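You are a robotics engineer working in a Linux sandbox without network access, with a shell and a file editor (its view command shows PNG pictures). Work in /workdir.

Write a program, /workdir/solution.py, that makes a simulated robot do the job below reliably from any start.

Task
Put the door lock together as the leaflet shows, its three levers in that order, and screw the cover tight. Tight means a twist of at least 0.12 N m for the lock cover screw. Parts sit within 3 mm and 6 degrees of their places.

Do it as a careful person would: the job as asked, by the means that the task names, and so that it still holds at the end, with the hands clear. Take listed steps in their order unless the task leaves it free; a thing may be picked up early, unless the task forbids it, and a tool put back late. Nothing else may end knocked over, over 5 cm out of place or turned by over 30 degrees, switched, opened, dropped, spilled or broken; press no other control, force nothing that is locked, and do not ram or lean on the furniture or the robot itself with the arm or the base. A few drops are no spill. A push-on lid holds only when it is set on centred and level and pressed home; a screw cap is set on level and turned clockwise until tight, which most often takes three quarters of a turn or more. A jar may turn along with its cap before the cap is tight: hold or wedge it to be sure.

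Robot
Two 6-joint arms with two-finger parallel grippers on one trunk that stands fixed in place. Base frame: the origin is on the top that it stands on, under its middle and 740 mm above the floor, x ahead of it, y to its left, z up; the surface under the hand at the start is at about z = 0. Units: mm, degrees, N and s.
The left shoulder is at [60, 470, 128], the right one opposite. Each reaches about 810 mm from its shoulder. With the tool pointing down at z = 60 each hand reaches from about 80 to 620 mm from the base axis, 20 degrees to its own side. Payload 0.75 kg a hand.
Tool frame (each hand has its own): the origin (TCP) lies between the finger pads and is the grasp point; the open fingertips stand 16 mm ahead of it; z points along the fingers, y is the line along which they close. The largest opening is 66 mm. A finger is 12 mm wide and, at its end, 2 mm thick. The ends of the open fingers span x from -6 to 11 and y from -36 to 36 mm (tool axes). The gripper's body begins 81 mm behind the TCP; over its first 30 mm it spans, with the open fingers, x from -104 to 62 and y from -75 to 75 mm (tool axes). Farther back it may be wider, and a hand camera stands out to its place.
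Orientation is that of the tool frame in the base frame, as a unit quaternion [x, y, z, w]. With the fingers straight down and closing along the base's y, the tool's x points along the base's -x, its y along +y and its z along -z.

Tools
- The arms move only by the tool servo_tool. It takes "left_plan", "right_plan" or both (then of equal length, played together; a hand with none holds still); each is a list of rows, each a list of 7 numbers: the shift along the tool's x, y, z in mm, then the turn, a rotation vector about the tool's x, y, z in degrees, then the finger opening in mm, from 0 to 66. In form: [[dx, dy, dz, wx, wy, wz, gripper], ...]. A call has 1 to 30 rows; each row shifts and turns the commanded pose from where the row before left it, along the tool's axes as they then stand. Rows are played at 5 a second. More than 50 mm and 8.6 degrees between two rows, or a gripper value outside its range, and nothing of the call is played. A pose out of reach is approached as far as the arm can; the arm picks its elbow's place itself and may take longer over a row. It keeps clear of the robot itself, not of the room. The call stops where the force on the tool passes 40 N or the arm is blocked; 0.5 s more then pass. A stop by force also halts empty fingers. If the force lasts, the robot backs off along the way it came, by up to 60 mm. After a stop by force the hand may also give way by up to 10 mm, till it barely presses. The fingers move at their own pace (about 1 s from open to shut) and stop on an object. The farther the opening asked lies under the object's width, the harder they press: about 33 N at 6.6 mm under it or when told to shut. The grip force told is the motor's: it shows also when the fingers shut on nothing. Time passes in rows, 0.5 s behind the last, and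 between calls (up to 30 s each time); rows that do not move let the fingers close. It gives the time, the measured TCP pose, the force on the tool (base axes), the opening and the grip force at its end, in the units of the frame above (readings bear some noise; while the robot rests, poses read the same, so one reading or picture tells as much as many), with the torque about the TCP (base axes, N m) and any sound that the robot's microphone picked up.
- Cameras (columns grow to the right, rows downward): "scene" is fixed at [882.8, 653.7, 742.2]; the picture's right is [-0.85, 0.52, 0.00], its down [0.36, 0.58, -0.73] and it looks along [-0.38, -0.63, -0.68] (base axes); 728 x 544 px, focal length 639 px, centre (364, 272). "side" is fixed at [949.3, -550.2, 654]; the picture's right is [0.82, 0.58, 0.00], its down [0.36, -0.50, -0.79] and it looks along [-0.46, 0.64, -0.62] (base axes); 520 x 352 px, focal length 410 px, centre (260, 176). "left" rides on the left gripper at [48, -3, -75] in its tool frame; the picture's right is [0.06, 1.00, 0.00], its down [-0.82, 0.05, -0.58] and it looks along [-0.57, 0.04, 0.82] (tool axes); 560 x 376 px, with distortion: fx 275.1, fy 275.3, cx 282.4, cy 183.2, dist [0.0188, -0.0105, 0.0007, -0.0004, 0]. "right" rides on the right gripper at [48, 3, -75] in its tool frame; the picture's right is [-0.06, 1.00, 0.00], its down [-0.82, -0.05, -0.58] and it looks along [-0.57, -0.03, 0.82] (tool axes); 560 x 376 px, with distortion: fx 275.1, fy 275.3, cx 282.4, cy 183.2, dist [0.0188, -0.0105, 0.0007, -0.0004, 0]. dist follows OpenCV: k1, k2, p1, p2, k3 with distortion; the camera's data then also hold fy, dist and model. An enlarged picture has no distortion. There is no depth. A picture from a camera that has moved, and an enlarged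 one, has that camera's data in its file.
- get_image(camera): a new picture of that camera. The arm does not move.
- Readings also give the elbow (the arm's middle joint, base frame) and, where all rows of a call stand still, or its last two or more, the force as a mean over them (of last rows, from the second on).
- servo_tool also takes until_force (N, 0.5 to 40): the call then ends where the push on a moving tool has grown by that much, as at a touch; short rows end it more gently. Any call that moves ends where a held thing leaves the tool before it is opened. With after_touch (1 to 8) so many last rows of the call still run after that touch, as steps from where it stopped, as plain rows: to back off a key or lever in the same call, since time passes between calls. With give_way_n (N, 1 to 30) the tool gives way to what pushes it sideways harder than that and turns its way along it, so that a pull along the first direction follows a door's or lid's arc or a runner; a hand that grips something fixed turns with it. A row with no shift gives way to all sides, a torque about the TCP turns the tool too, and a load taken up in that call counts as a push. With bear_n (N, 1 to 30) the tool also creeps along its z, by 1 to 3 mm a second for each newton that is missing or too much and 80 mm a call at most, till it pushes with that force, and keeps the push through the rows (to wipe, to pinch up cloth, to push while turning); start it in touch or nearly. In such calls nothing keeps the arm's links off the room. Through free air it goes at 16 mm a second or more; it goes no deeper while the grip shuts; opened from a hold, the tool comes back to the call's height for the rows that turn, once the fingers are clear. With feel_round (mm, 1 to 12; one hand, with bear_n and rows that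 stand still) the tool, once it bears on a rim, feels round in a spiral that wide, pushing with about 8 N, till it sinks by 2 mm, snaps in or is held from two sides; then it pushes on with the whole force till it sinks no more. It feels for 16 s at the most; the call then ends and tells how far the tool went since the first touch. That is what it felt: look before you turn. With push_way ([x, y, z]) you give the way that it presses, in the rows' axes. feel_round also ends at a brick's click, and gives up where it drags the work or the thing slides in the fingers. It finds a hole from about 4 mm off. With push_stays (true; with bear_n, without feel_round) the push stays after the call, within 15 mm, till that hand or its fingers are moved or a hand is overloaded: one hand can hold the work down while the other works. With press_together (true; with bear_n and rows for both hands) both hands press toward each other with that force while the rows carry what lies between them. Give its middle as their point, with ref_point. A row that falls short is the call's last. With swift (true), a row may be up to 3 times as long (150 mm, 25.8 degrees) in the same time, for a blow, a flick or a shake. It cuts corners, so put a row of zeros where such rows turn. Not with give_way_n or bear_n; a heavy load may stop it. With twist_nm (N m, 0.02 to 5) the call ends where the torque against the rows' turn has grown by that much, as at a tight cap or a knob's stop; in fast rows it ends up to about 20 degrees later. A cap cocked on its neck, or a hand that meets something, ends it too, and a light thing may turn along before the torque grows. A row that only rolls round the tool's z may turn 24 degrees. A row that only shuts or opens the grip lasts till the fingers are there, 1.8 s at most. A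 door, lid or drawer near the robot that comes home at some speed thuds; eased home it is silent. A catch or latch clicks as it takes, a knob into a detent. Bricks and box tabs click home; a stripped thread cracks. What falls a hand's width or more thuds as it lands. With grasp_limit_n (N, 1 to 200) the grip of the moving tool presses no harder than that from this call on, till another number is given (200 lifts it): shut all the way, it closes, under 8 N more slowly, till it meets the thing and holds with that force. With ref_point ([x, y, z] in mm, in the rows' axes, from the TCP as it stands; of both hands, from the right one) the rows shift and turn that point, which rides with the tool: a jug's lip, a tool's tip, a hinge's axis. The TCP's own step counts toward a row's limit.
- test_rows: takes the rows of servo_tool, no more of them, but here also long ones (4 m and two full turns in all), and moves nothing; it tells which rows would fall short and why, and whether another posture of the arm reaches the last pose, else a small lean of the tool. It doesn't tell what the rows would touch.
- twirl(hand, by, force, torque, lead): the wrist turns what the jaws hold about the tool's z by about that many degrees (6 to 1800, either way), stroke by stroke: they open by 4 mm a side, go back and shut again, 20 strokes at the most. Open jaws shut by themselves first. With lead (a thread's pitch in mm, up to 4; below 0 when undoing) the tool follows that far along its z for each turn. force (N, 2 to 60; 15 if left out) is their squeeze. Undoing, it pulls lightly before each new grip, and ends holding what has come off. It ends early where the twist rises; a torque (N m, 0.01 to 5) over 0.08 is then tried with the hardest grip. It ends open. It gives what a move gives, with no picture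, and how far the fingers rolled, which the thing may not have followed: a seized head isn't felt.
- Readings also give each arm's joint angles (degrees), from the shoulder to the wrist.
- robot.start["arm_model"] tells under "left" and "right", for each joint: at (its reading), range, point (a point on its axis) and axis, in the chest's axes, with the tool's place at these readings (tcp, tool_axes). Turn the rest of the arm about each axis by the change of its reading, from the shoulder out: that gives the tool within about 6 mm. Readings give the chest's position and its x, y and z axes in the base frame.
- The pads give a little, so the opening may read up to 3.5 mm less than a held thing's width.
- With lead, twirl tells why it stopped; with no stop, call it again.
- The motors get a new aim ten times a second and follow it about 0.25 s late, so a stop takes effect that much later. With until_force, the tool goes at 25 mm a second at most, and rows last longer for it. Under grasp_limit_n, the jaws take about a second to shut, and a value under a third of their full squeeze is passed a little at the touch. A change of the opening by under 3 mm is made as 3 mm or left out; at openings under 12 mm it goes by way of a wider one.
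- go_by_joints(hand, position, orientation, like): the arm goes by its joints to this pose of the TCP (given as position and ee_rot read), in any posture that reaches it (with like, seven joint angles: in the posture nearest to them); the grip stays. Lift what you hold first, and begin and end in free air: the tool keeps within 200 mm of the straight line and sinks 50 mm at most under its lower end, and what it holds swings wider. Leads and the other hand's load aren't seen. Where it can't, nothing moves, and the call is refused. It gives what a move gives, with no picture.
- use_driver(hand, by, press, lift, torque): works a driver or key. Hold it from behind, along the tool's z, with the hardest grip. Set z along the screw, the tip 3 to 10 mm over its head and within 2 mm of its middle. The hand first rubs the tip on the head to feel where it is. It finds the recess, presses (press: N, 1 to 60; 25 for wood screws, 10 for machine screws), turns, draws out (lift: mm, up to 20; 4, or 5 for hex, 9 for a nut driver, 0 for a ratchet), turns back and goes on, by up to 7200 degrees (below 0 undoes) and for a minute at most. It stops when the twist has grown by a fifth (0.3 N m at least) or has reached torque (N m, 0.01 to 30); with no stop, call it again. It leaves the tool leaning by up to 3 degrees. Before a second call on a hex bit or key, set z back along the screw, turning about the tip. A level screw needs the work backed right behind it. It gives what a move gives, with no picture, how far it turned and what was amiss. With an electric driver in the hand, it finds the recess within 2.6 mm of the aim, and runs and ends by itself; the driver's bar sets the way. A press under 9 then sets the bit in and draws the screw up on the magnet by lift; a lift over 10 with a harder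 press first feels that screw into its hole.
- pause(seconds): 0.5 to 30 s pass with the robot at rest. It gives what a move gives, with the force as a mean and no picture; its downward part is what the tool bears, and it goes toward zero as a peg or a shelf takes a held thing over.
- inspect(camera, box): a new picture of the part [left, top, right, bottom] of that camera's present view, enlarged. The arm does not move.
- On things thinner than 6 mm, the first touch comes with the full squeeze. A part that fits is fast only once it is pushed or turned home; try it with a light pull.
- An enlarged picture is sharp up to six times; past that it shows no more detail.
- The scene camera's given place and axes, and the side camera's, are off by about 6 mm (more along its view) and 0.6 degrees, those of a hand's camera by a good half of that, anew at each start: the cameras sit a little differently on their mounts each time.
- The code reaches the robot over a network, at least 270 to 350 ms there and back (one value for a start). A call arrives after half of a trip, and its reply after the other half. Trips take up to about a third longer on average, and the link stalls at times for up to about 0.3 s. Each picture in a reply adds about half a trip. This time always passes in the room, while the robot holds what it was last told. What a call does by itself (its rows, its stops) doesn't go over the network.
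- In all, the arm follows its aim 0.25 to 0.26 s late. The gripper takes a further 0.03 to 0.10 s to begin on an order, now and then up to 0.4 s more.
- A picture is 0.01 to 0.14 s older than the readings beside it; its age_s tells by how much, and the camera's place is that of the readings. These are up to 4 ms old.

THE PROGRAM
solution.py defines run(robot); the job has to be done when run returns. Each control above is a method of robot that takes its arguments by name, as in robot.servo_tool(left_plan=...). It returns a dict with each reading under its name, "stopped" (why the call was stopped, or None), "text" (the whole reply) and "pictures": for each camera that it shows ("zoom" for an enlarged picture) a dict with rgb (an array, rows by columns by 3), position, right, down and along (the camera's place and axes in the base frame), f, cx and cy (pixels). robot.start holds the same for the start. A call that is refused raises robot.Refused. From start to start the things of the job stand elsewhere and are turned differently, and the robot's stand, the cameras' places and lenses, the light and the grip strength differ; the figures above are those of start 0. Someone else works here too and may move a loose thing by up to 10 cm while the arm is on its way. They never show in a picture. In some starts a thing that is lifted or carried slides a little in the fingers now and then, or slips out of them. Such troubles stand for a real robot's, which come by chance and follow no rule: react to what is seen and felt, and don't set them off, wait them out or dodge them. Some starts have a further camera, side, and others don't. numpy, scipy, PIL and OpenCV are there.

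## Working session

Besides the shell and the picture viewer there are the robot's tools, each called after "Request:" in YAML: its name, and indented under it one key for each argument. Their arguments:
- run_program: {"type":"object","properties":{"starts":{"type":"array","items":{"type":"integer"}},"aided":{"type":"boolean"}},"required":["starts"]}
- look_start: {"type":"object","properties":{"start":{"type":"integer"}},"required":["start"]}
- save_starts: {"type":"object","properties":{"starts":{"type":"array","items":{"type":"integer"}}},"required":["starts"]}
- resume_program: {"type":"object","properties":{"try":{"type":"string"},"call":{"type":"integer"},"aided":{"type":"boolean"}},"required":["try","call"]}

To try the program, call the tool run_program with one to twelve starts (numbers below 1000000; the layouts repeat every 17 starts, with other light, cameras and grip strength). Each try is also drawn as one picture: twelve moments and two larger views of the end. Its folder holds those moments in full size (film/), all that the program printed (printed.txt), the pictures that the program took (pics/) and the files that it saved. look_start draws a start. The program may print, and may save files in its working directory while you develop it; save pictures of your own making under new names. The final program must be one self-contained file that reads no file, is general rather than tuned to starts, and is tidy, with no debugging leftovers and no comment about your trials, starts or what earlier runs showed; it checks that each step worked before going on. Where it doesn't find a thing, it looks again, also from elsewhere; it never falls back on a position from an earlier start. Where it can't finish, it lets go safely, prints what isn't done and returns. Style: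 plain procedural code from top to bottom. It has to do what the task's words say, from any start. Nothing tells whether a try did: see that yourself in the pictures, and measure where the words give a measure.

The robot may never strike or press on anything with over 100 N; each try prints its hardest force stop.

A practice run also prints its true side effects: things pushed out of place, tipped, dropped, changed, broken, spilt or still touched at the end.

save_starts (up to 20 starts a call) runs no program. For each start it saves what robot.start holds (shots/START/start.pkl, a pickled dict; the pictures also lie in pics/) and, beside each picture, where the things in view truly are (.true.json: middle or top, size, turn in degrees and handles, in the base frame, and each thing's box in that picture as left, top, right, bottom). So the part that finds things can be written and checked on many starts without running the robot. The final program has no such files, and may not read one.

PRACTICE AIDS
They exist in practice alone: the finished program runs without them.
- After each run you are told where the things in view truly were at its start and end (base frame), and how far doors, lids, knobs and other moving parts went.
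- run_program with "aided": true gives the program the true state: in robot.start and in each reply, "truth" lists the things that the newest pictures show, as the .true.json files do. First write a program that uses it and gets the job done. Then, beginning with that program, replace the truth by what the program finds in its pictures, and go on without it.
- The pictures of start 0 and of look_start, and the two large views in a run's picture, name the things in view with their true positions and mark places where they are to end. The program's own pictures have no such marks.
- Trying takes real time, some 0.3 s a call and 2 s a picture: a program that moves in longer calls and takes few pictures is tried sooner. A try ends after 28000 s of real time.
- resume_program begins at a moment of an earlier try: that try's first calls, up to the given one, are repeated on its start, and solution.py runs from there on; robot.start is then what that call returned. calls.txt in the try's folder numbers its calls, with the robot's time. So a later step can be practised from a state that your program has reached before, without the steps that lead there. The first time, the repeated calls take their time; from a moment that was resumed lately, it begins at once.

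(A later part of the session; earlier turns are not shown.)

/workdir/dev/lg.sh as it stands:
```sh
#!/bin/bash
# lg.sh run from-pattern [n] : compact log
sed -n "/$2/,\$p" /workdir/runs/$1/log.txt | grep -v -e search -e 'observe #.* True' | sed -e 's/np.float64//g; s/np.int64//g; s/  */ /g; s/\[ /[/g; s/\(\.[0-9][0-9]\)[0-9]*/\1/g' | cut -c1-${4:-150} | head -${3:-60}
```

```bash
cd /workdir && dev/lg.sh 017_start0 '==== first' 200
```

```text
 249.0 ==== first screw
 249.0 best_grip left first screw ((4.34), (596), 14) lean 35 [-0. -0.32 11.42]
 259.9 saw first screw left step [-0.72 -0.53 0.23 -0.07 -1.22 -0.42] surprise 1 support 0.43
 262.1 settle True calls 0 [0.6 -0.86 -2.32 0.08 0.1 0.22]
 262.1 saw first screw left step [0.25 -0.61 0.04 -0.42 -0.69 -0.91] surprise 2 support 0.46
 265.6 settle True calls 1 [0.39 -0.53 0.69 -0.07 -0.22 -0.05]
 266.8 grasp left [478.36 267.54 13.27] F [1.1 -0.5 0.2] M [0.02 0.07 -0.03] w 7.8 32.4 None
 268.9 saw first screw left step [-0.64 -0.22 -0.16 -0.2 -0.07 1.04] surprise 0 support 0.55
 268.9 seat_plan first screw cost 0.98 drop 0.0 lean 40
 273.9 saw first screw left step [0.94 -0.18 0.75 -1.34 -4.71 -1.67] surprise 5 support 0.52
 273.9 saw case left step [0.53 0.5 0.07 0.35 0.06 0.24] surprise 2 support 0.62
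 273.9 saw cover left step [0.23 0.18 0.11 -0.1 0.04 0.05] surprise 1 support 0.83
 273.9 observe #64 cover scene False share 0.47 len 446
 273.9 observe #65 first screw scene False share 0.00 len 0
 273.9 saw cover side step [2.23 -0.84 0.79 -0.27 -0.05 -0.35] surprise 9 support 0.61
 273.9 observe #67 first screw side False share 0.92 len 112
 273.9 at seat first screw [2.13 1.63 20.01 0.58 2.44 -2.07]
 277.7 saw first screw left step [-0.17 0.06 3.12 -1.71 1.99 3.4 ] surprise 10 support 0.53
 277.7 saw case left step [0.42 -1.61 0.38 0.07 0.33 -0.34] surprise 15 support 0.51
 277.7 saw cover left step [0.29 1.02 -0.42 0.15 0.02 0.12] surprise 39 support 0.82
 277.7 observe #71 cover scene False share 0.46 len 300
 277.7 observe #72 first screw scene False share 0.00 len 0
 277.7 saw cover side step [0.24 -1.17 0.84 -0.2 -0.02 -0.21] surprise 5 support 0.69
 277.7 observe #74 first screw side False share 0.96 len 114
 277.7 at seat first screw [-0.91 -0.73 9.19 0.38 -0.51 0.75]
 286.3 settle True calls 5 [0.01 0.03 0.45 -0.26 -0.11 -0.19]
 287.6 sink first screw [0.05 0.42 3.34 0.33 0.11 -0.06] F [-0.4 -0.4 3.2]
 288.8 sink first screw [-0.04 0.52 3.29 0.48 0.05 0.1 ] F [-1.3 3. 5.9]
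 290.1 sink first screw [-0.05 0.63 3.3 0.5 0.02 0.17] F [-0.8 1.6 7.8]
 291.3 sink first screw [-0.13 0.62 3.2 0.51 0.07 0.02] F [-0.5 2.6 9.2]
 292.5 sink first screw [-0.26 0.66 3.21 0.57 0.17 -0.03] F [-1.1 2.1 9.6]
 293.7 sink first screw [-0.45 0.73 3.21 0.91 0.25 -0.09] F [0. 1.5 9.8]
 295.0 sink first screw [-0.71 0.97 3.2 0.84 0.02 0.61] F [2.1 0.8 11.7]
 296.3 sink first screw [-0.72 0.91 3.22 0.94 0.15 0.48] F [1.7 -1.1 8.6]
 296.3 saw first screw left step [-0.09 0.19 2.42 -1.01 1.28 -4.2 ] surprise 6 support 0.50
 296.3 saw case left step [0.62 -0.72 0.61 0.14 0.89 -0.53] surprise 8 support 0.36
 296.3 saw cover left step [0.81 -0.19 -0.28 0.11 -0.06 0.19] surprise 15 support 0.79
 296.3 observe #78 cover scene False share 0.45 len 297
 296.3 observe #79 first screw scene False share 0.00 len 0
 296.3 saw cover side step [-0.23 -0.01 -0.44 -0.1 0.18 -0.04] surprise 3 support 0.68
 296.3 observe #81 first screw side False share 0.60 len 101
 296.3 at seat first screw [-0.25 0.22 3.8 1.19 -0.1 -0.15]
 300.0 saw first screw left step [-0.17 0.08 1.49 -0.78 1.15 -4.17] surprise 3 support 0.53
 300.0 saw case left step [0.12 1.39 -1.44 0.17 -0.05 0.11] surprise 12 support 0.48
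 300.0 saw cover left step [-0.19 -0.84 0. -0.12 -0. 0.2 ] surprise 16 support 0.79
 300.0 observe #85 cover scene False share 0.42 len 331
 300.0 observe #86 first screw scene False share 0.00 len 0
 300.0 saw cover side step [0.53 -0.57 0.65 -0.06 0.01 0.03] surprise 0 support 0.66
 300.0 observe #88 first screw side False share 0.32 len 98
 300.0 at seat first screw [-0.29 0.54 11.36 0.53 -0.32 -0.67]
 311.1 settle True calls 7 [-0.42 -0.27 0.63 -0.22 -0.07 -0.19]
 312.4 sink first screw [-0.92 0.5 5.08 0.55 0.04 0.24] F [0.2 2.4 8.2]
 313.6 sink first screw [-0.94 0.67 5. 0.66 0.09 0.34] F [-1. 3.7 11.6]
 314.8 sink first screw [-1.01 0.68 4.99 0.63 0.22 0.47] F [-0.3 2.9 11.5]
 316.1 sink first screw [-0.83 0.95 4.82 0.75 0.32 0.42] F [0.1 3.6 12. ]
 317.3 sink first screw [-0.75 0.9 4.84 0.84 0.39 0.45] F [-0.2 3.5 12.2]
 318.6 sink first screw [-0.8 1.01 4.88 1.01 0.53 0.5 ] F [1.4 1.4 10.5]
 319.8 sink first screw [-0.63 1.08 4.91 1.12 0.58 0.6 ] F [4.2 -1.5 9.5]
 319.8 saw first screw left step [-0.7 0.64 1.38 1.77 3.29 -4.93] surprise 5 support 0.51
 319.8 saw case left step [-0.2 -1.09 0.49 0.09 -0.11 -0.3 ] surprise 7 support 0.31
 319.8 saw cover left step [0.27 0.45 -0.1 0.11 -0.07 0.01] surprise 9 support 0.81
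 319.8 observe #92 cover scene False share 0.43 len 369
 319.8 observe #93 first screw scene False share 0.00 len 0
 319.8 saw cover side step [-0.51 0.49 -0.68 -0.02 0.16 -0.14] surprise 1 support 0.66
 319.8 observe #95 first screw side False share 0.57 len 106
 319.8 at seat first screw [-0.56 0.04 4.77 0.5 0.04 0.18]
 323.4 saw first screw left step [-0.54 0.63 1.12 1.76 2.61 -2.35] surprise 3 support 0.50
 323.4 saw case left step [-0.15 1.97 -0.87 0.18 -0.05 -0.17] surprise 24 support 0.61
 323.4 saw cover left step [-0.3 -0.48 0.4 0.01 -0.17 -0.13] surprise 14 support 0.76
 323.4 observe #99 cover scene False share 0.38 len 403
 323.4 observe #100 first screw scene False share 0.00 len 0
 323.4 saw cover side step [0.07 -0.44 0.11 -0.04 0.05 -0.06] surprise 2 support 0.62
 323.4 observe #102 first screw side False share 0.32 len 97
 323.4 at seat first screw [1.22 1.14 8.54 -0.5 -0.21 -0.48]
 333.2 settle True calls 6 [0.71 -0.07 0.69 0.23 -0.3 0.32]
 334.5 sink first screw [-0.28 0.61 5.18 0.26 -0.03 -0.14] F [-1.3 3.4 10.8]
 335.9 sink first screw [-0.3 0.76 5.2 0.35 0.05 -0.11] F [-0.8 4.3 12.2]
 337.2 sink first screw [-0.35 0.88 5.15 0.54 0.16 0.02] F [-0.9 3.9 12.9]
 338.4 sink first screw [-0.45 0.81 5.13 0.82 0.26 -0.03] F [-1.7 1.9 12.1]
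 339.7 sink first screw [-0.42 0.84 5.16 0.9 0.18 -0.06] F [-0.6 2.2 12.4]
 340.9 sink first screw [-0.44 0.84 5.11 1.05 0.06 0.25] F [0. 1.5 11.8]
 342.1 sink first screw [-0.49 0.78 5.08 1.02 0.42 0.46] F [0.5 -2. 11.3]
 342.1 saw first screw left step [-0.43 0.56 0.9 1.78 2.01 -4.33] surprise 2 support 0.52
 342.1 saw case left step [0.77 -0.61 1.08 0.04 -0.21 0.06] surprise 4 support 0.23
 342.1 saw cover left step [-0.14 0.12 -0.31 0.12 0.12 0.1 ] surprise 2 support 0.81
 342.1 observe #106 cover scene False share 0.44 len 412
 342.1 observe #107 first screw scene False share 0.00 len 0
 342.1 saw cover side step [-0.55 0.48 -0.66 -0.02 0.15 -0.13] surprise 1 support 0.66
 342.1 observe #109 first screw side False share 0.43 len 98
 342.1 at seat first screw [0.09 0.1 4.65 0.23 0.15 0.05]
 345.9 saw first screw left step [-0.35 0.28 0.5 0.71 1.64 -4.38] surprise 1 support 0.53
 345.9 saw case left step [-0.75 -0.31 0.1 -0.09 -0.14 0.15] surprise 3 support 0.65
 345.9 saw cover left step [-0.25 0.18 -0.21 -0.04 0.15 0.09] surprise 4 support 0.80
 345.9 observe #113 cover scene False share 0.40 len 446
 345.9 observe #114 first screw scene False share 0.00 len 0
 345.9 saw cover side step [0.32 -0.09 0.19 -0.07 0.02 -0.01] surprise 1 support 0.69
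 345.9 observe #116 first screw side False share 0.32 len 97
 345.9 at seat first screw [0.8 -2.05 5.63 -0.59 -0.33 -0.22]
 354.4 settle True calls 5 [-0.78 -0.48 -0. 0.07 0.38 0.12]
 355.6 sink first screw [-0.05 -0.41 4.8 0.55 -0. 0.18] F [-0.1 1.6 6.8]
 356.9 sink first screw [-0.13 -0.28 4.88 0.18 0.22 0.09] F [-6.1 6.1 5.3]
 358.2 sink first screw [-0.23 -0.18 4.87 0.18 0.22 0.09] F [-7.3 8.2 6.2]
 359.4 sink first screw [-0.44 0.44 4.81 0.62 0.25 0.19] F [-1.5 5.4 9.5]
 360.7 sink first screw [-0.44 0.46 4.82 0.64 0.23 0.26] F [-3.1 3.5 9.7]
 361.9 sink first screw [-0.42 0.43 4.81 0.62 0.31 0.04] F [-1.5 3.9 10.7]
 363.1 sink first screw [-0.43 0.45 4.72 0.65 0.28 0.11] F [-1.9 3.6 11.7]
 364.4 sink first screw [-0.4 0.57 4.74 0.69 0.18 0.16] F [-0.4 3.8 12.4]
 364.4 saw first screw left step [-0.38 0.74 0.64 2.26 1.71 -3.72] surprise 3 support 0.52
 364.4 saw case left step [0.68 -0.05 0.69 0.1 -0.24 -0.08] surprise 2 support 0.43
 364.4 saw cover left step [0.01 0.08 -0.29 0.01 0.19 -0.05] surprise 2 support 0.81
 364.4 observe #120 cover scene False share 0.42 len 436
 364.4 observe #121 first screw scene False share 0.00 len 0
 364.4 saw cover side step [-0.39 0.53 -0.76 -0. 0.14 -0.15] surprise 3 support 0.69
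 364.4 observe #123 first screw side False share 0.40 len 95
 364.4 at seat first screw [0.15 0.12 4.67 -0.21 0. -0.14]
 367.9 saw first screw left step [0.01 0.55 0.38 2.01 0.2 -2.36] surprise 1 support 0.51
 367.9 saw case left step [0.51 -0.13 -0.06 0.01 -0.04 -0.03] surprise 3 support 0.75
 367.9 saw cover left step [-0.18 -0.14 -0.11 0.03 0.03 -0.01] surprise 1 support 0.83
 367.9 observe #127 cover scene False share 0.43 len 471
 367.9 observe #128 first screw scene False share 0.00 len 0
 367.9 saw cover side step [-0.22 0.19 -0.19 -0.01 0.06 -0.11] surprise 0 support 0.69
 367.9 observe #130 first screw side False share 0.27 len 96
 367.9 at seat first screw [1.37 -0.55 6.97 -0.93 -0.25 -0.13]
 382.7 settle False calls 10 [-0.13 1.08 -1.22 0.16 -0.04 -0.13]
 383.9 sink first screw [-0.14 1.16 7.15 0.28 0.07 0.08] F [-0.2 0. 9. ]
 385.2 sink first screw [-0.27 1.16 7.15 0.3 0.33 -0.17] F [-1.3 1.1 8.5]
 386.4 sink first screw [-0.28 1.19 7.13 0.54 0.4 -0.14] F [-0.2 -1.5 9.4]
 387.6 sink first screw [-0.41 1.31 7.11 0.78 0.6 -0.24] F [0.3 -2.5 11.8]
 388.9 sink first screw [-0.51 1.36 7.14 0.85 0.41 0.04] F [-1.8 -0.4 11.3]
 390.1 sink first screw [-0.64 1.26 7.33 0.86 0.67 -0.21] F [0.9 -2.4 11.8]
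 391.4 sink first screw [-0.75 1.07 7.24 0.86 0.62 -0.06] F [1.9 -3. 10.8]
 391.4 saw first screw left step [-0.33 -0.08 0.25 -0.83 1.34 -3.72] surprise 1 support 0.56
 391.4 saw case left step [-0.25 1.32 -0.31 -0.09 0.15 0.05] surprise 7 support 0.63
 391.4 saw cover left step [0.58 -0.74 0.75 -0.16 -0.05 0.06] surprise 17 support 0.75
 391.4 observe #134 cover scene False share 0.42 len 457
 391.4 observe #135 first screw scene False share 0.00 len 0
 391.4 saw cover side step [-0.29 0.37 -0.29 -0.04 0.09 -0.05] surprise 0 support 0.64
 391.4 observe #137 first screw side False share 0.32 len 99
 391.4 at seat first screw [-0.91 1.15 7.9 1.44 0.64 -0.45]
 391.4 !! fit_part the first screw does not go down into its seat
 395.6 put_plan first screw cost 3.97 [415.9 495.9 1.76 129.37 56. ]
 395.6 PUT DOWN first screw [415.9 495.9 1.76 129.37 56. ]
 412.4 settle True calls 4 [-1.37 -1.13 -1.13 -0.08 0.19 -0.36]
 422.0 LOCATE first screw [416.96 497.29 3.09]
 426.8 saw first screw left step [0. 0. 0. 0. 0. 0.] surprise 0 support 0.44
 426.8 ENTER #138 first screw left [414.64 494.26 2.1 132.31 73.72]
 426.8 best_grip left first screw ((2.24), (596), 24) lean 34 [-0. -0.32 11.42]
 438.8 saw first screw left step [-0.7 0.63 1.09 -1.38 0.85 0.59] surprise 4 support 0.49
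 440.8 settle True calls 0 [0.11 -0.61 -1.42 0.01 0.29 0.27]
 440.8 saw first screw left step [0.3 -0.09 0.16 1.05 2.1 1.62] surprise 3 support 0.50
 446.8 settle True calls 3 [0.75 -0.3 -0.17 -0.16 -0.05 -0.19]
 448.2 grasp left [421.67 502.45 5.53] F [-4.7 0. 0.2] M [-0.01 -0.12 -0.01] w 7.8 32.8 None
 450.3 saw first screw left step [-1.67 -1.89 -3.22 6.92 -6.15 4.49] surprise 8 support 0.44
 450.3 seat_plan first screw cost 0.90 drop 0.0 lean 38
 459.3 saw first screw left step [0.79 0.19 1.75 -0.6 -3.93 -1.4 ] surprise 5 support 0.48
 459.3 saw case left step [0.24 -0.35 -0.68 0.08 1.2 0.34] surprise 14 support 0.54
 459.3 saw cover left step [0.01 -0.19 1.07 0.05 -0.36 -0.25] surprise 8 support 0.78
 459.3 observe #145 cover scene False share 0.43 len 371
 459.3 observe #146 first screw scene False share 0.00 len 0
 459.3 saw cover side step [0.75 -0.79 0.94 0.01 -0.07 -0.04] surprise 1 support 0.66
 459.3 saw first screw side step [0.22 -0.08 -0.89 0.44 -0.58 0.02] surprise 2 support 0.76
 459.3 at seat first screw [-1.94 3.72 22.13 0.86 3.64 -2.14]
 463.4 saw first screw left step [0.22 0.35 4.59 -1.45 1.44 -1.77] surprise 24 support 0.46
 463.4 saw case left step [-0.27 0.48 -0.67 0.2 0.03 -0.2 ] surprise 2 support 0.57
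 463.4 saw cover left step [0.19 -0.37 0.19 -0.03 -0.21 -0.22] surprise 7 support 0.78
 463.4 observe #152 cover scene False share 0.41 len 323
 463.4 observe #153 first screw scene False share 0.00 len 0
 463.4 saw cover side step [0.14 -0.19 0.26 -0. 0. -0.01] surprise 0 support 0.61
 463.4 saw first screw side step [0.14 -0.3 -0.74 0.09 -0.09 0.19] surprise 5 support 0.81
 463.4 at seat first screw [2.85 -0.75 7.01 -0.47 -0.65 -0.08]
 474.4 settle True calls 7 [0.44 0.39 -0.86 0.22 0.14 0.28]
 475.6 sink first screw [-0.27 -0.48 1.04 -0.14 -0.28 -0.01] F [0.2 1.4 2. ]
 476.9 sink first screw [0.09 1.23 0.88 0.39 -0.22 0.2 ] F [0.7 1.1 5.1]
 478.2 !! send the left arm was stopped: stopped in row 1 (left hand): the held thing left the tool; the commanded pose is now the measured one
 478.2 !! play the left arm was stopped: stopped in row 1 (left hand): the held thing left the tool; the commanded pose is now the measured one
 478.2 !! sink the left arm was stopped: stopped in row 1 (left hand): the held thing left the tool; the commanded pose is now the measured one
 478.2 !! fit_part the left arm was stopped: stopped in row 1 (left hand): the held thing left the tool; the commanded pose is now the measured one
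 482.9 LOCATE first screw [411.26 82.01 43.48]
 732.3 !! locate the first screw is nowhere to be seen
 732.3 !! fit_part the first screw is nowhere to be seen
 732.3 LOCATE first screw [411.26 82.01 43.48]
 992.4 !! locate the first screw is nowhere to be seen
 992.4 !! fit_part the first screw is nowhere to be seen
 992.4 TROUBLE first screw: the first screw is nowhere to be seen
```

```bash
cd /workdir && wc -c src/*.py && cat src/10_geometry.py src/20_solids.py src/30_models.py
```

```text
 1996 src/10_geometry.py
 4866 src/20_solids.py
10046 src/30_models.py
 8518 src/40_fit.py
 6892 src/45_search.py
 6049 src/50_belief.py
 6318 src/60_arm.py
 6316 src/70_look.py
 6301 src/72_find.py
 4252 src/75_paths.py
 2346 src/78_locate.py
 6630 src/80_grips.py
 4041 src/82_pick.py
 4715 src/83_regrasp.py
 4320 src/84_seat.py
 6431 src/86_case.py
  913 src/88_drive.py
 3001 src/90_run.py
93951 total
import functools
import itertools

import cv2
import numpy as np
from numpy.linalg import inv, norm
from scipy import ndimage
from scipy.spatial import ConvexHull, distance
from scipy.spatial.transform import Rotation

# ---------------------------------------------------------------- frames (mm, degrees)


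def frame(R=None, p=(0, 0, 0)):
    T = np.eye(4)
    T[:3, 3] = p
    if R is not None:
        T[:3, :3] = R
    return T


def turn(vector):
    return frame(cv2.Rodrigues(np.radians(np.asarray(vector, float)))[0])


def turn_of(T):
    return Rotation.from_matrix(T[:3, :3]).as_rotvec(degrees=True)


def shift(x, y, z):
    return frame(None, (x, y, z))


def rx(a):
    return turn((a, 0, 0))


def ry(a):
    return turn((0, a, 0))


def rz(a):
    return turn((0, 0, a))


def apply(T, points):
    return np.asarray(points, float) @ T[:3, :3].T + T[:3, 3]


def unit(v):
    v = np.asarray(v, float)
    return v / np.maximum(norm(v, axis=-1, keepdims=True), 1e-12)


def wrap(a):
    return (a + 180) % 360 - 180


def heading(v):
    return np.degrees(np.arctan2(v[1], v[0]))


def angle(a, b):
    return np.degrees(np.arccos(np.clip(unit(a) @ unit(b), -1, 1)))


def nudged(T, step):
    """T shifted by step[:3] and turned about its own origin by step[3:], both in the outer axes."""
    return frame(turn(step[3:])[:3, :3] @ T[:3, :3], T[:3, 3] + step[:3])


def gap(A, B):
    """The step that nudges A into B."""
    return np.r_[B[:3, 3] - A[:3, 3], turn_of(B[:3, :3] @ A[:3, :3].T)]


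def near(A, B, mm, degrees):
    step = gap(A, B)
    return norm(step[:3]) <= mm and norm(step[3:]) <= degrees


def swing(a, b):
    """The least turn that takes direction a into direction b."""
    axis = np.cross(unit(a), unit(b))
    if norm(axis) < 1e-9:
        axis = np.cross(unit(a), (0.6, 0.8, 0.01))
    return turn(unit(axis) * angle(a, b))


def level(T):
    return rz(heading(T[:3, 0])) + shift(*T[:3, 3]) - np.eye(4)


DOWN = ry(180)
UP = np.array([0.0, 0.0, 1.0])

# ---------------------------------------------------------------- shapes as convex solids and their edges


def prism(outline, z0, z1):
    return np.array([(x, y, z) for z in (z0, z1) for x, y in outline], float)


def box(x0, x1, y0, y1, z0, z1):
    return prism([(x0, y0), (x1, y0), (x1, y1), (x0, y1)], z0, z1)


def circle(x, y, r, n=24):
    return [(x + r * np.cos(a), y + r * np.sin(a)) for a in np.arange(n) * 2 * np.pi / n]


def lathe(x, y, *rings, n=24):
    """A convex round body from (radius, height) pairs."""
    return np.array([(*p, z) for r, z in rings for p in circle(x, y, r, n)])


def rod(x, y, r, z0, z1):
    return lathe(x, y, (r, z0), (r, z1))


def rim(outline, z, facing=1):
    """The outline of a hole or mark on a level face."""
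    return np.array([(x, y, z) for x, y in outline], float), UP * facing


def planes_of(points):
    equations = ConvexHull(points).equations
    return equations[np.unique(equations.round(4), axis=0, return_index=True)[1]]


def depth_in(solids, points):
    """How deep each point lies in the union of the solids; below zero outside."""
    return np.max([-(points @ s[:, :3].T + s[:, 3]).max(-1) for s in solids], axis=0)


def shape(bodies, rims=(), spacing=1.5):
    """Solids, and samples along every edge that can show in a picture."""
    corners = np.vstack(list(bodies) + [points for points, _ in rims])
    lines, base = [], 0
    for body in bodies:
        hull = ConvexHull(body)
        for i, neighbours in enumerate(hull.neighbors):
            for k, j in enumerate(neighbours):
                a, b = hull.equations[i, :3], hull.equations[j, :3]
                if i < j and a @ b < 0.9998:
                    lines.append((*(np.delete(hull.simplices[i], k) + base), a, b, True))
        base += len(body)
    for points, facing in rims:
        lines += [(base + i, base + (i + 1) % len(points), facing, facing, False) for i in range(len(points))]
        base += len(points)
    samples = []
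    for i, j, a, b, solid in lines:
        n = max(1, round(norm(corners[j] - corners[i]) / spacing))
        samples += [(i, j, (k + 0.5) / n, a, b, solid) for k in range(n)]
    i, j, part, a, b, solid = (np.array(column) for column in zip(*samples))
    along = corners[j] - corners[i]
    points = corners[i] + along * part[:, None]
    weight = norm(along, axis=1) / np.maximum(1, np.round(norm(along, axis=1) / spacing))
    solids = [planes_of(body) for body in bodies]
    around = np.radians(np.arange(16) * 22.5 + 11)[:, None, None]
    probes = points + 0.1 * (np.cos(around) * a + np.sin(around) * np.cross(unit(along), a))
    filled = (depth_in(solids, probes) > 0).sum(0)
    smooth = solid & ((a * b).sum(1) > 0.85)
    keep = ~solid | (smooth & (filled <= 8)) | (~smooth & (filled != 8) & (filled < 15))
    edges = dict(points=points, along=unit(along), a=a, b=b, smooth=smooth, weight=weight, i=i, j=j, part=part)
    balls = [(body.mean(0), norm(body - body.mean(0), axis=1).max()) for body in bodies]
    return dict({key: value[keep] for key, value in edges.items()}, solids=solids, balls=balls, corners=corners,
                bodies=bodies, boxes=[(body.min(0), body.max(0)) for body in bodies], skin=np.vstack([points[keep], corners]))


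def apart(one, one_pose, two, two_pose, far=30.0):
    """The gap between two placed models, below zero where they overlap, and no more than far."""
    relative = inv(one_pose) @ two_pose
    for model, other, T in ((one, two, relative), (two, one, inv(relative))):
        points = apply(T, other["skin"])
        low, high = model["corners"].min(0), model["corners"].max(0)
        points = points[((points > low - max(far, 0)) & (points < high + max(far, 0))).all(1)]
        for planes, (low, high) in zip(model["solids"], model["boxes"]) if len(points) else ():
            close = points[((points > low - max(far, 0)) & (points < high + max(far, 0))).all(1)]
            if len(close):
                far = min(far, (close @ planes[:, :3].T + planes[:, 3]).max(1).min())
    return far


def hidden(model, points, eye, grown=-0.06):
    """Which points the model hides from the eye; all in the model's frame."""
    rays = eye - points
    lengths = np.maximum((rays * rays).sum(1), 1e-9)
    out = np.zeros(len(points), bool)
    for planes, (middle, radius) in zip(model["solids"], model["balls"]):
        t = np.clip(((middle - points) * rays).sum(1) / lengths, 0, 1)
        close = np.flatnonzero(~out & (norm(points + t[:, None] * rays - middle, axis=1) < radius + max(grown, 0)))
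        if len(close):
            rate = rays[close] @ planes[:, :3].T
            rate[np.abs(rate) < 1e-9] = 1e-9
            t = (grown - points[close] @ planes[:, :3].T - planes[:, 3]) / rate
            out[close] = np.where(rate < 0, t, 0).max(1).clip(0) < np.where(rate > 0, t, 1).min(1).clip(None, 1)
    return out

# ---------------------------------------------------------------- the things of the job

FLOOR, WALL, PITCH = 28.0, 43.6, 3.44
SCREW_HOLES = [(-32, 2), (54, -12)]
PINS = [(-52, 2), (20, -26)]
BODY = box(-108, 59, -75, 75, -160, -97)


def mirrored(half):
    return half + [(x, -y) for x, y in half[::-1]]


def oblong(x0, x1, y0, y1):
    return [(x0, y0), (x1, y0), (x1, y1), (x0, y1)]


def case_shape():
    bodies = [box(-95, 95, -70, 70, 3.9, 23.5), box(-73, 73, -47, 47, 23.5, FLOOR), rod(2, 2, 10.5, FLOOR, 32.6),
              lathe(5.5, 15.5, (1.55, FLOOR), (1.55, 36.3), (0.95, 37.8)), box(52.1, 56.1, 20, 34, FLOOR, 40.3)]
    bodies += [box(*plan, FLOOR, WALL) for plan in ((-73, 73, -47, -44), (-73, 73, 44, 47), (70, 73, -47, 47),
                                                    (-73, -70, 35.9, 47), (-73, -70, -14.2, 18.2), (-73, -70, -47, -37.9))]
    bodies += [box(8, 15.2, y, y + 3, FLOOR, 32.5) for y in (19.5, 31.5)]
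    bodies += [box(30, 46, y, y + 2, FLOOR, 33.5) for y in (19.3, 32.9)]
    bodies += [rod(x, y, 5.7, FLOOR, 43.8) for x, y in SCREW_HOLES]
    bodies += [lathe(x, y, (2.45, FLOOR), (2.45, 47.6), (1.3, 50)) for x, y in PINS]
    return shape(bodies, [rim(circle(x, y, 2.1), 43.8) for x, y in SCREW_HOLES] + [rim(circle(2, 2, 7.3), 32.6)])


def latch_shape():
    head = np.array([(x, y, z) for y in (-8, 8) for x, z in ((-54, 0), (-26, 0), (-26, 12.2), (-42.8, 12.2), (-54, 2.1))])
    return shape([head, box(-27, 49, -4.05, 4.05, 0, 9.3), box(48, 54, -18, 5, 0, 9)], spacing=1)


def bolt_shape():
    return shape([box(-58, -30.5, -10.9, 10.9, 0, 12.5), box(-31.5, 58, -11.05, 11.05, 0, 3),
                  lathe(4.1, 0, (1.8, 1), (1.8, 12.8), (0.95, 15))], [rim(oblong(30, 49, -2.9, 2.9), 3)], spacing=1)


def lever_shape(gate):
    nose = [(25 + 8.1 * np.cos(a), 8.1 * np.sin(a)) for a in np.radians([90, 60, 30, 1])]
    outline = mirrored([(-33, 6.4), (-31.9, 9), (-29.3, 10.1), (5.1, 10.1)] + nose)
    sides = [[(-20.15, 4.35 * s), (-13.85, 4.35 * s), (-13.85, gate + 2 * s), (-4.15, gate + 2 * s), (-4.15, 4.35 * s),
              (2.15, 4.35 * s)][::s] for s in (1, -1)]
    marks = [rim(mark, z, facing) for mark in (sides[0] + sides[1], circle(25, 0, 2.85)) for z, facing in ((3, 1), (0, -1))]
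    return shape([prism(outline, 0, 3)], marks, spacing=1)


def follower_shape():
    arms = mirrored([(16, 1.5), (15.2, 2.1), (6, 4.2), (-6, 4.2), (-15.2, 2.1), (-16, 1.5)])
    square = oblong(-3.85, 3.85, -3.85, 3.85)
    return shape([rod(0, 0, 8.05, 5.1, 15.2), rod(0, 0, 7.05, 0, 6), prism(arms, 5.4, 10.25)],
                 [rim(square, 15.2), rim(square, 0, -1)], spacing=0.7)


def spring_shape(turns=8, radius=4.25, wire=0.65):
    """A cylinder as an obstacle, and the outline of the coiled wire as edges."""
    model = shape([apply(ry(90), rod(0, 0, 5, -14, 14))])
    part = np.linspace(-0.5, 0.5, int(turns * 24))
    phase = 2 * np.pi * turns * part
    out = np.column_stack([0 * phase, np.cos(phase), np.sin(phase)])
    line = out * radius + np.outer(part, (turns * PITCH, 0, 0))
    along = unit(np.gradient(line, axis=0))
    around = [np.concatenate([np.cos(a) * out + np.sin(a) * np.cross(along, out) for a in np.radians(np.arange(12) * 30 + k)])
              for k in (0, -15, 15)]
    count = len(around[0])
    return dict(model, points=np.tile(line, (12, 1)) + wire * around[0], along=np.tile(along, (12, 1)), a=around[1],
                b=around[2], smooth=np.ones(count, bool), weight=np.full(count, 1.1), balls=[], run=np.tile(line[:, 0], 12),
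                clarity=0.72)


def cover_shape():
    outline = [(x * a, y * b) for x, y in ((73, 44.1), (72.1, 46.2), (70.1, 47.1)) for a in (1, -1) for b in (1, -1)]
    holes = [rim(circle(x, y, 2.83), 2.4) for x, y in SCREW_HOLES + PINS]
    model = shape([prism(outline, 0, 2.4), rod(2, 2, 11.1, 1, 14)], holes + [rim(circle(2, 2, 5.95), 14)])
    return dict(model, weight=model["weight"] * np.where(model["i"] < len(np.vstack(model["bodies"])), 1, 2.5))


def screw_shape():
    return shape([lathe(0, 0, (4.5, 9.9), (4.5, 13), (3.5, 14)), lathe(0, 0, (1.5, 0), (2.3, 1.15), (2.3, 10.4))],
                 spacing=0.5)


def oval(r):
    around = np.array(circle(0, 0, 1, 28))
    return np.sign(around) * np.abs(around) ** 0.75 * (r, 0.935 * r)


def driver_shape():
    grip = [(13.3, 54.7), (16.6, 64.6), (17.2, 76), (17.2, 88), (15.7, 91), (12, 93.3), (6, 94.6), (1, 95)]
    bodies = [np.array([(x, y, z) for r, z in rings for x, y in oval(r)])
              for rings in (grip, [(12.8, 43.7), (14.1, 45.2), (13.3, 54.7)])]
    return shape(bodies + [lathe(0, 0, (0.6, 0), (3, 5), (3, 45))], [rim(oval(17.3), 87.5)], spacing=1)


def board_shape(bodies, rims):
    """Both boards have one outline, so what stands on them counts for more."""
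    model = shape([box(-105, 105, -135, 135, 0, 9)] + bodies, rims, spacing=2)
    return dict(model, weight=model["weight"] * np.where(model["i"] < 8, 0.6, 1.6))


def parts_board_shape():
    bodies = [rod(55, -30, 12, 1, 13.5)] + [box(-66, -40, y - 3, y + 3, 1, 17) for y in (-15, -60, -105)]
    bodies += [box(x - 4, x + 4, 33.3, 46.7, 1, 17) for x in (-45, 45)]
    bodies += [box(45, 65, y, y + 7, 1, 11) for y in (-107, -90)]
    return board_shape(bodies, [rim(circle(55, -30, 7.5), 13.5)])


def tool_board_shape():
    bodies = [box(-85, 5, 60, 90, 1, 25), box(35, 85, 50, 100, 1, 45)]
    bodies += [box(x - 4, x + 4, -95, -25, 1, 17) for x in (-50, 50)]
    return board_shape(bodies, [rim(circle(x, 75, 2.8), 25) for x in (-65, -15)])


def leaflet_shape():
    """A stand whose sloping front is all that shows plainly; its ends tell where it is along the bench."""
    model = shape([np.array([(x, y, z) for x in (-210, 210) for y, z in ((-96, 0), (96, 0), (53.5, 265))], float)], spacing=4)
    front = (model["a"][:, 1] < -0.5) | (model["b"][:, 1] < -0.5)
    return dict(model, weight=model["weight"] * np.where(front, 3 - 2 * np.abs(model["along"][:, 0]), 0.01))


@functools.cache
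def fingers(width):
    """Both fingers in the frame between their tips."""
    w = width / 2
    finger = np.array([(x, w + y, 0) for x in (-5, 5) for y in (0, 1.62)]
                      + [(x, w + y, -46) for x in (-21.5, 14) for y in (4.62, 22.6)])
    model = shape([finger, finger * (1, -1, 1)], spacing=0.6)
    low = model["points"][:, 2] > -41
    model.update({key: model[key][low] for key in ("points", "along", "a", "b", "smooth", "weight")})
    return model


@functools.cache
def gripper(width):
    """The fingers, their roots, the body behind them and its camera."""
    w = width / 2
    root = np.array([(x, w + y, -46) for x in (-21.5, 14) for y in (4.62, 22.6)]
                    + [(x, w + y, -97) for x in (-42, 26) for y in (4, 42)])
    return shape(fingers(width)["bodies"] + [root, root * (1, -1, 1), BODY, box(34, 62, -22, 22, -100, -82)], spacing=2.5)


FURNITURE = ["case", "parts board", "tool board", "leaflet"]
LEVERS = ["brass lever", "blued lever", "copper lever"]
SCREWS = ["first screw", "second screw"]
MODELS = {"case": case_shape(), "latch": latch_shape(), "follower": follower_shape(), "spring": spring_shape(),
          "dead bolt": bolt_shape(), "cover": cover_shape(), "driver": driver_shape(), "leaflet": leaflet_shape(),
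          "parts board": parts_board_shape(), "tool board": tool_board_shape(),
          **dict(zip(LEVERS, map(lever_shape, (0, 2.2, -2.2)))), **dict.fromkeys(SCREWS, screw_shape())}
LONG_COIL = spring_shape(13)
MIDDLES = {name: (model["corners"].min(0) + model["corners"].max(0)) / 2 for name, model in MODELS.items()}
SIZES = {name: norm(model["corners"] - MIDDLES[name], axis=1).max() for name, model in MODELS.items()}


def dots(xs, ys, z):
    return np.array([(x, y, z) for x in np.atleast_1d(xs) for y in np.atleast_1d(ys)], float)


def fence(x, y, z):
    return np.vstack([dots(np.linspace(-x, x, 5), (-y, y), z), dots((-x, x), np.linspace(-y, y, 5)[1:-1], z)])


BOARD_PAINT = [("wood", np.vstack([fence(96, 126, 9), fence(50, 65, 9)])), ("grey", fence(117, 147, 0))]
PAINT = {
    "case": [("wood", fence(86, 61, 23.5)), ("grey", fence(58, 34, FLOOR))],
    "parts board": BOARD_PAINT, "tool board": BOARD_PAINT,
    "leaflet": [("grey", dots(np.linspace(-190, 190, 5), -110, 0))],
    "driver": [("brass", dots((-8, 8), (-8, 8), 93)), ("grey", dots((-4, 4), (-4, 4), 60))],
    "cover": [("brass", dots((-4, 8), (-4, 8), 14)), ("grey", fence(64, 38, 2.4))],
    "latch": [("brass", dots(np.arange(-45, 52, 8), 0, 6)), ("not brass", dots((-15, 10, 35), (-16, 16), 5))],
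    "dead bolt": [("brass", dots((-52, -37), (-6, 0, 6), 8)), ("grey", dots((-14, -4, 14, 24, 54), (-6, 6), 3))],
    "follower": [("brass", np.vstack([dots((-11, -5, 5, 11), 0, 8), dots(0, (-5, 5), 8)])), ("not brass", fence(21, 19, 8))],
    "spring": [("steel", dots((-10, -5, 0, 5, 10), 0, 0))],
    **dict.fromkeys(SCREWS, [("steel", np.vstack([dots(0, 0, z) for z in (1, 3, 5, 7, 9)] + [dots((-2, 2), (-2, 2), 12)]))]),
    **{name: [(colour, np.vstack([dots((-28, -24, 7, 12, 17), (-4, 4), 3), dots((-15, -5), (-7, 7), 3)])),
              ("not " + colour, dots((-20, 0, 20), (-17, 17), 3))] for name, colour in zip(LEVERS, ("brass", "blue", "copper"))}}


def tilts(rolls, pitches=(0,)):
    return [ry(pitch) @ rx(roll) for roll in rolls for pitch in pitches]


# The ways a thing may lie, the likeliest first, and the turn about the upright after which it looks the same.
ATTITUDES = {
    "latch": (tilts([0]), tilts(range(0, 360, 45), (-12, 0, 12))),
    "dead bolt": (tilts([0]), tilts((0, 22, -22, 45, -45, 90, -90, 180), (-12, 0, 12))),
    "follower": (tilts([0, 180]), tilts(range(0, 360, 30), (0, 25, 50, 80))),
    "spring": (tilts(range(0, 360, 90)), tilts(range(0, 360, 90), (20, 45, 90))),
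    "cover": (tilts([0]), tilts((-9, 0, 9), (-9, 0, 9))),
    **dict.fromkeys(SCREWS, (tilts([76, 180]), tilts((0, 30, 55, 100, 125, 150)))),
    **dict.fromkeys(LEVERS, (tilts([0]), tilts(range(0, 360, 45), (-14, 0, 14)))),
    **dict.fromkeys(FURNITURE + ["driver"], (tilts([0]),))}
```

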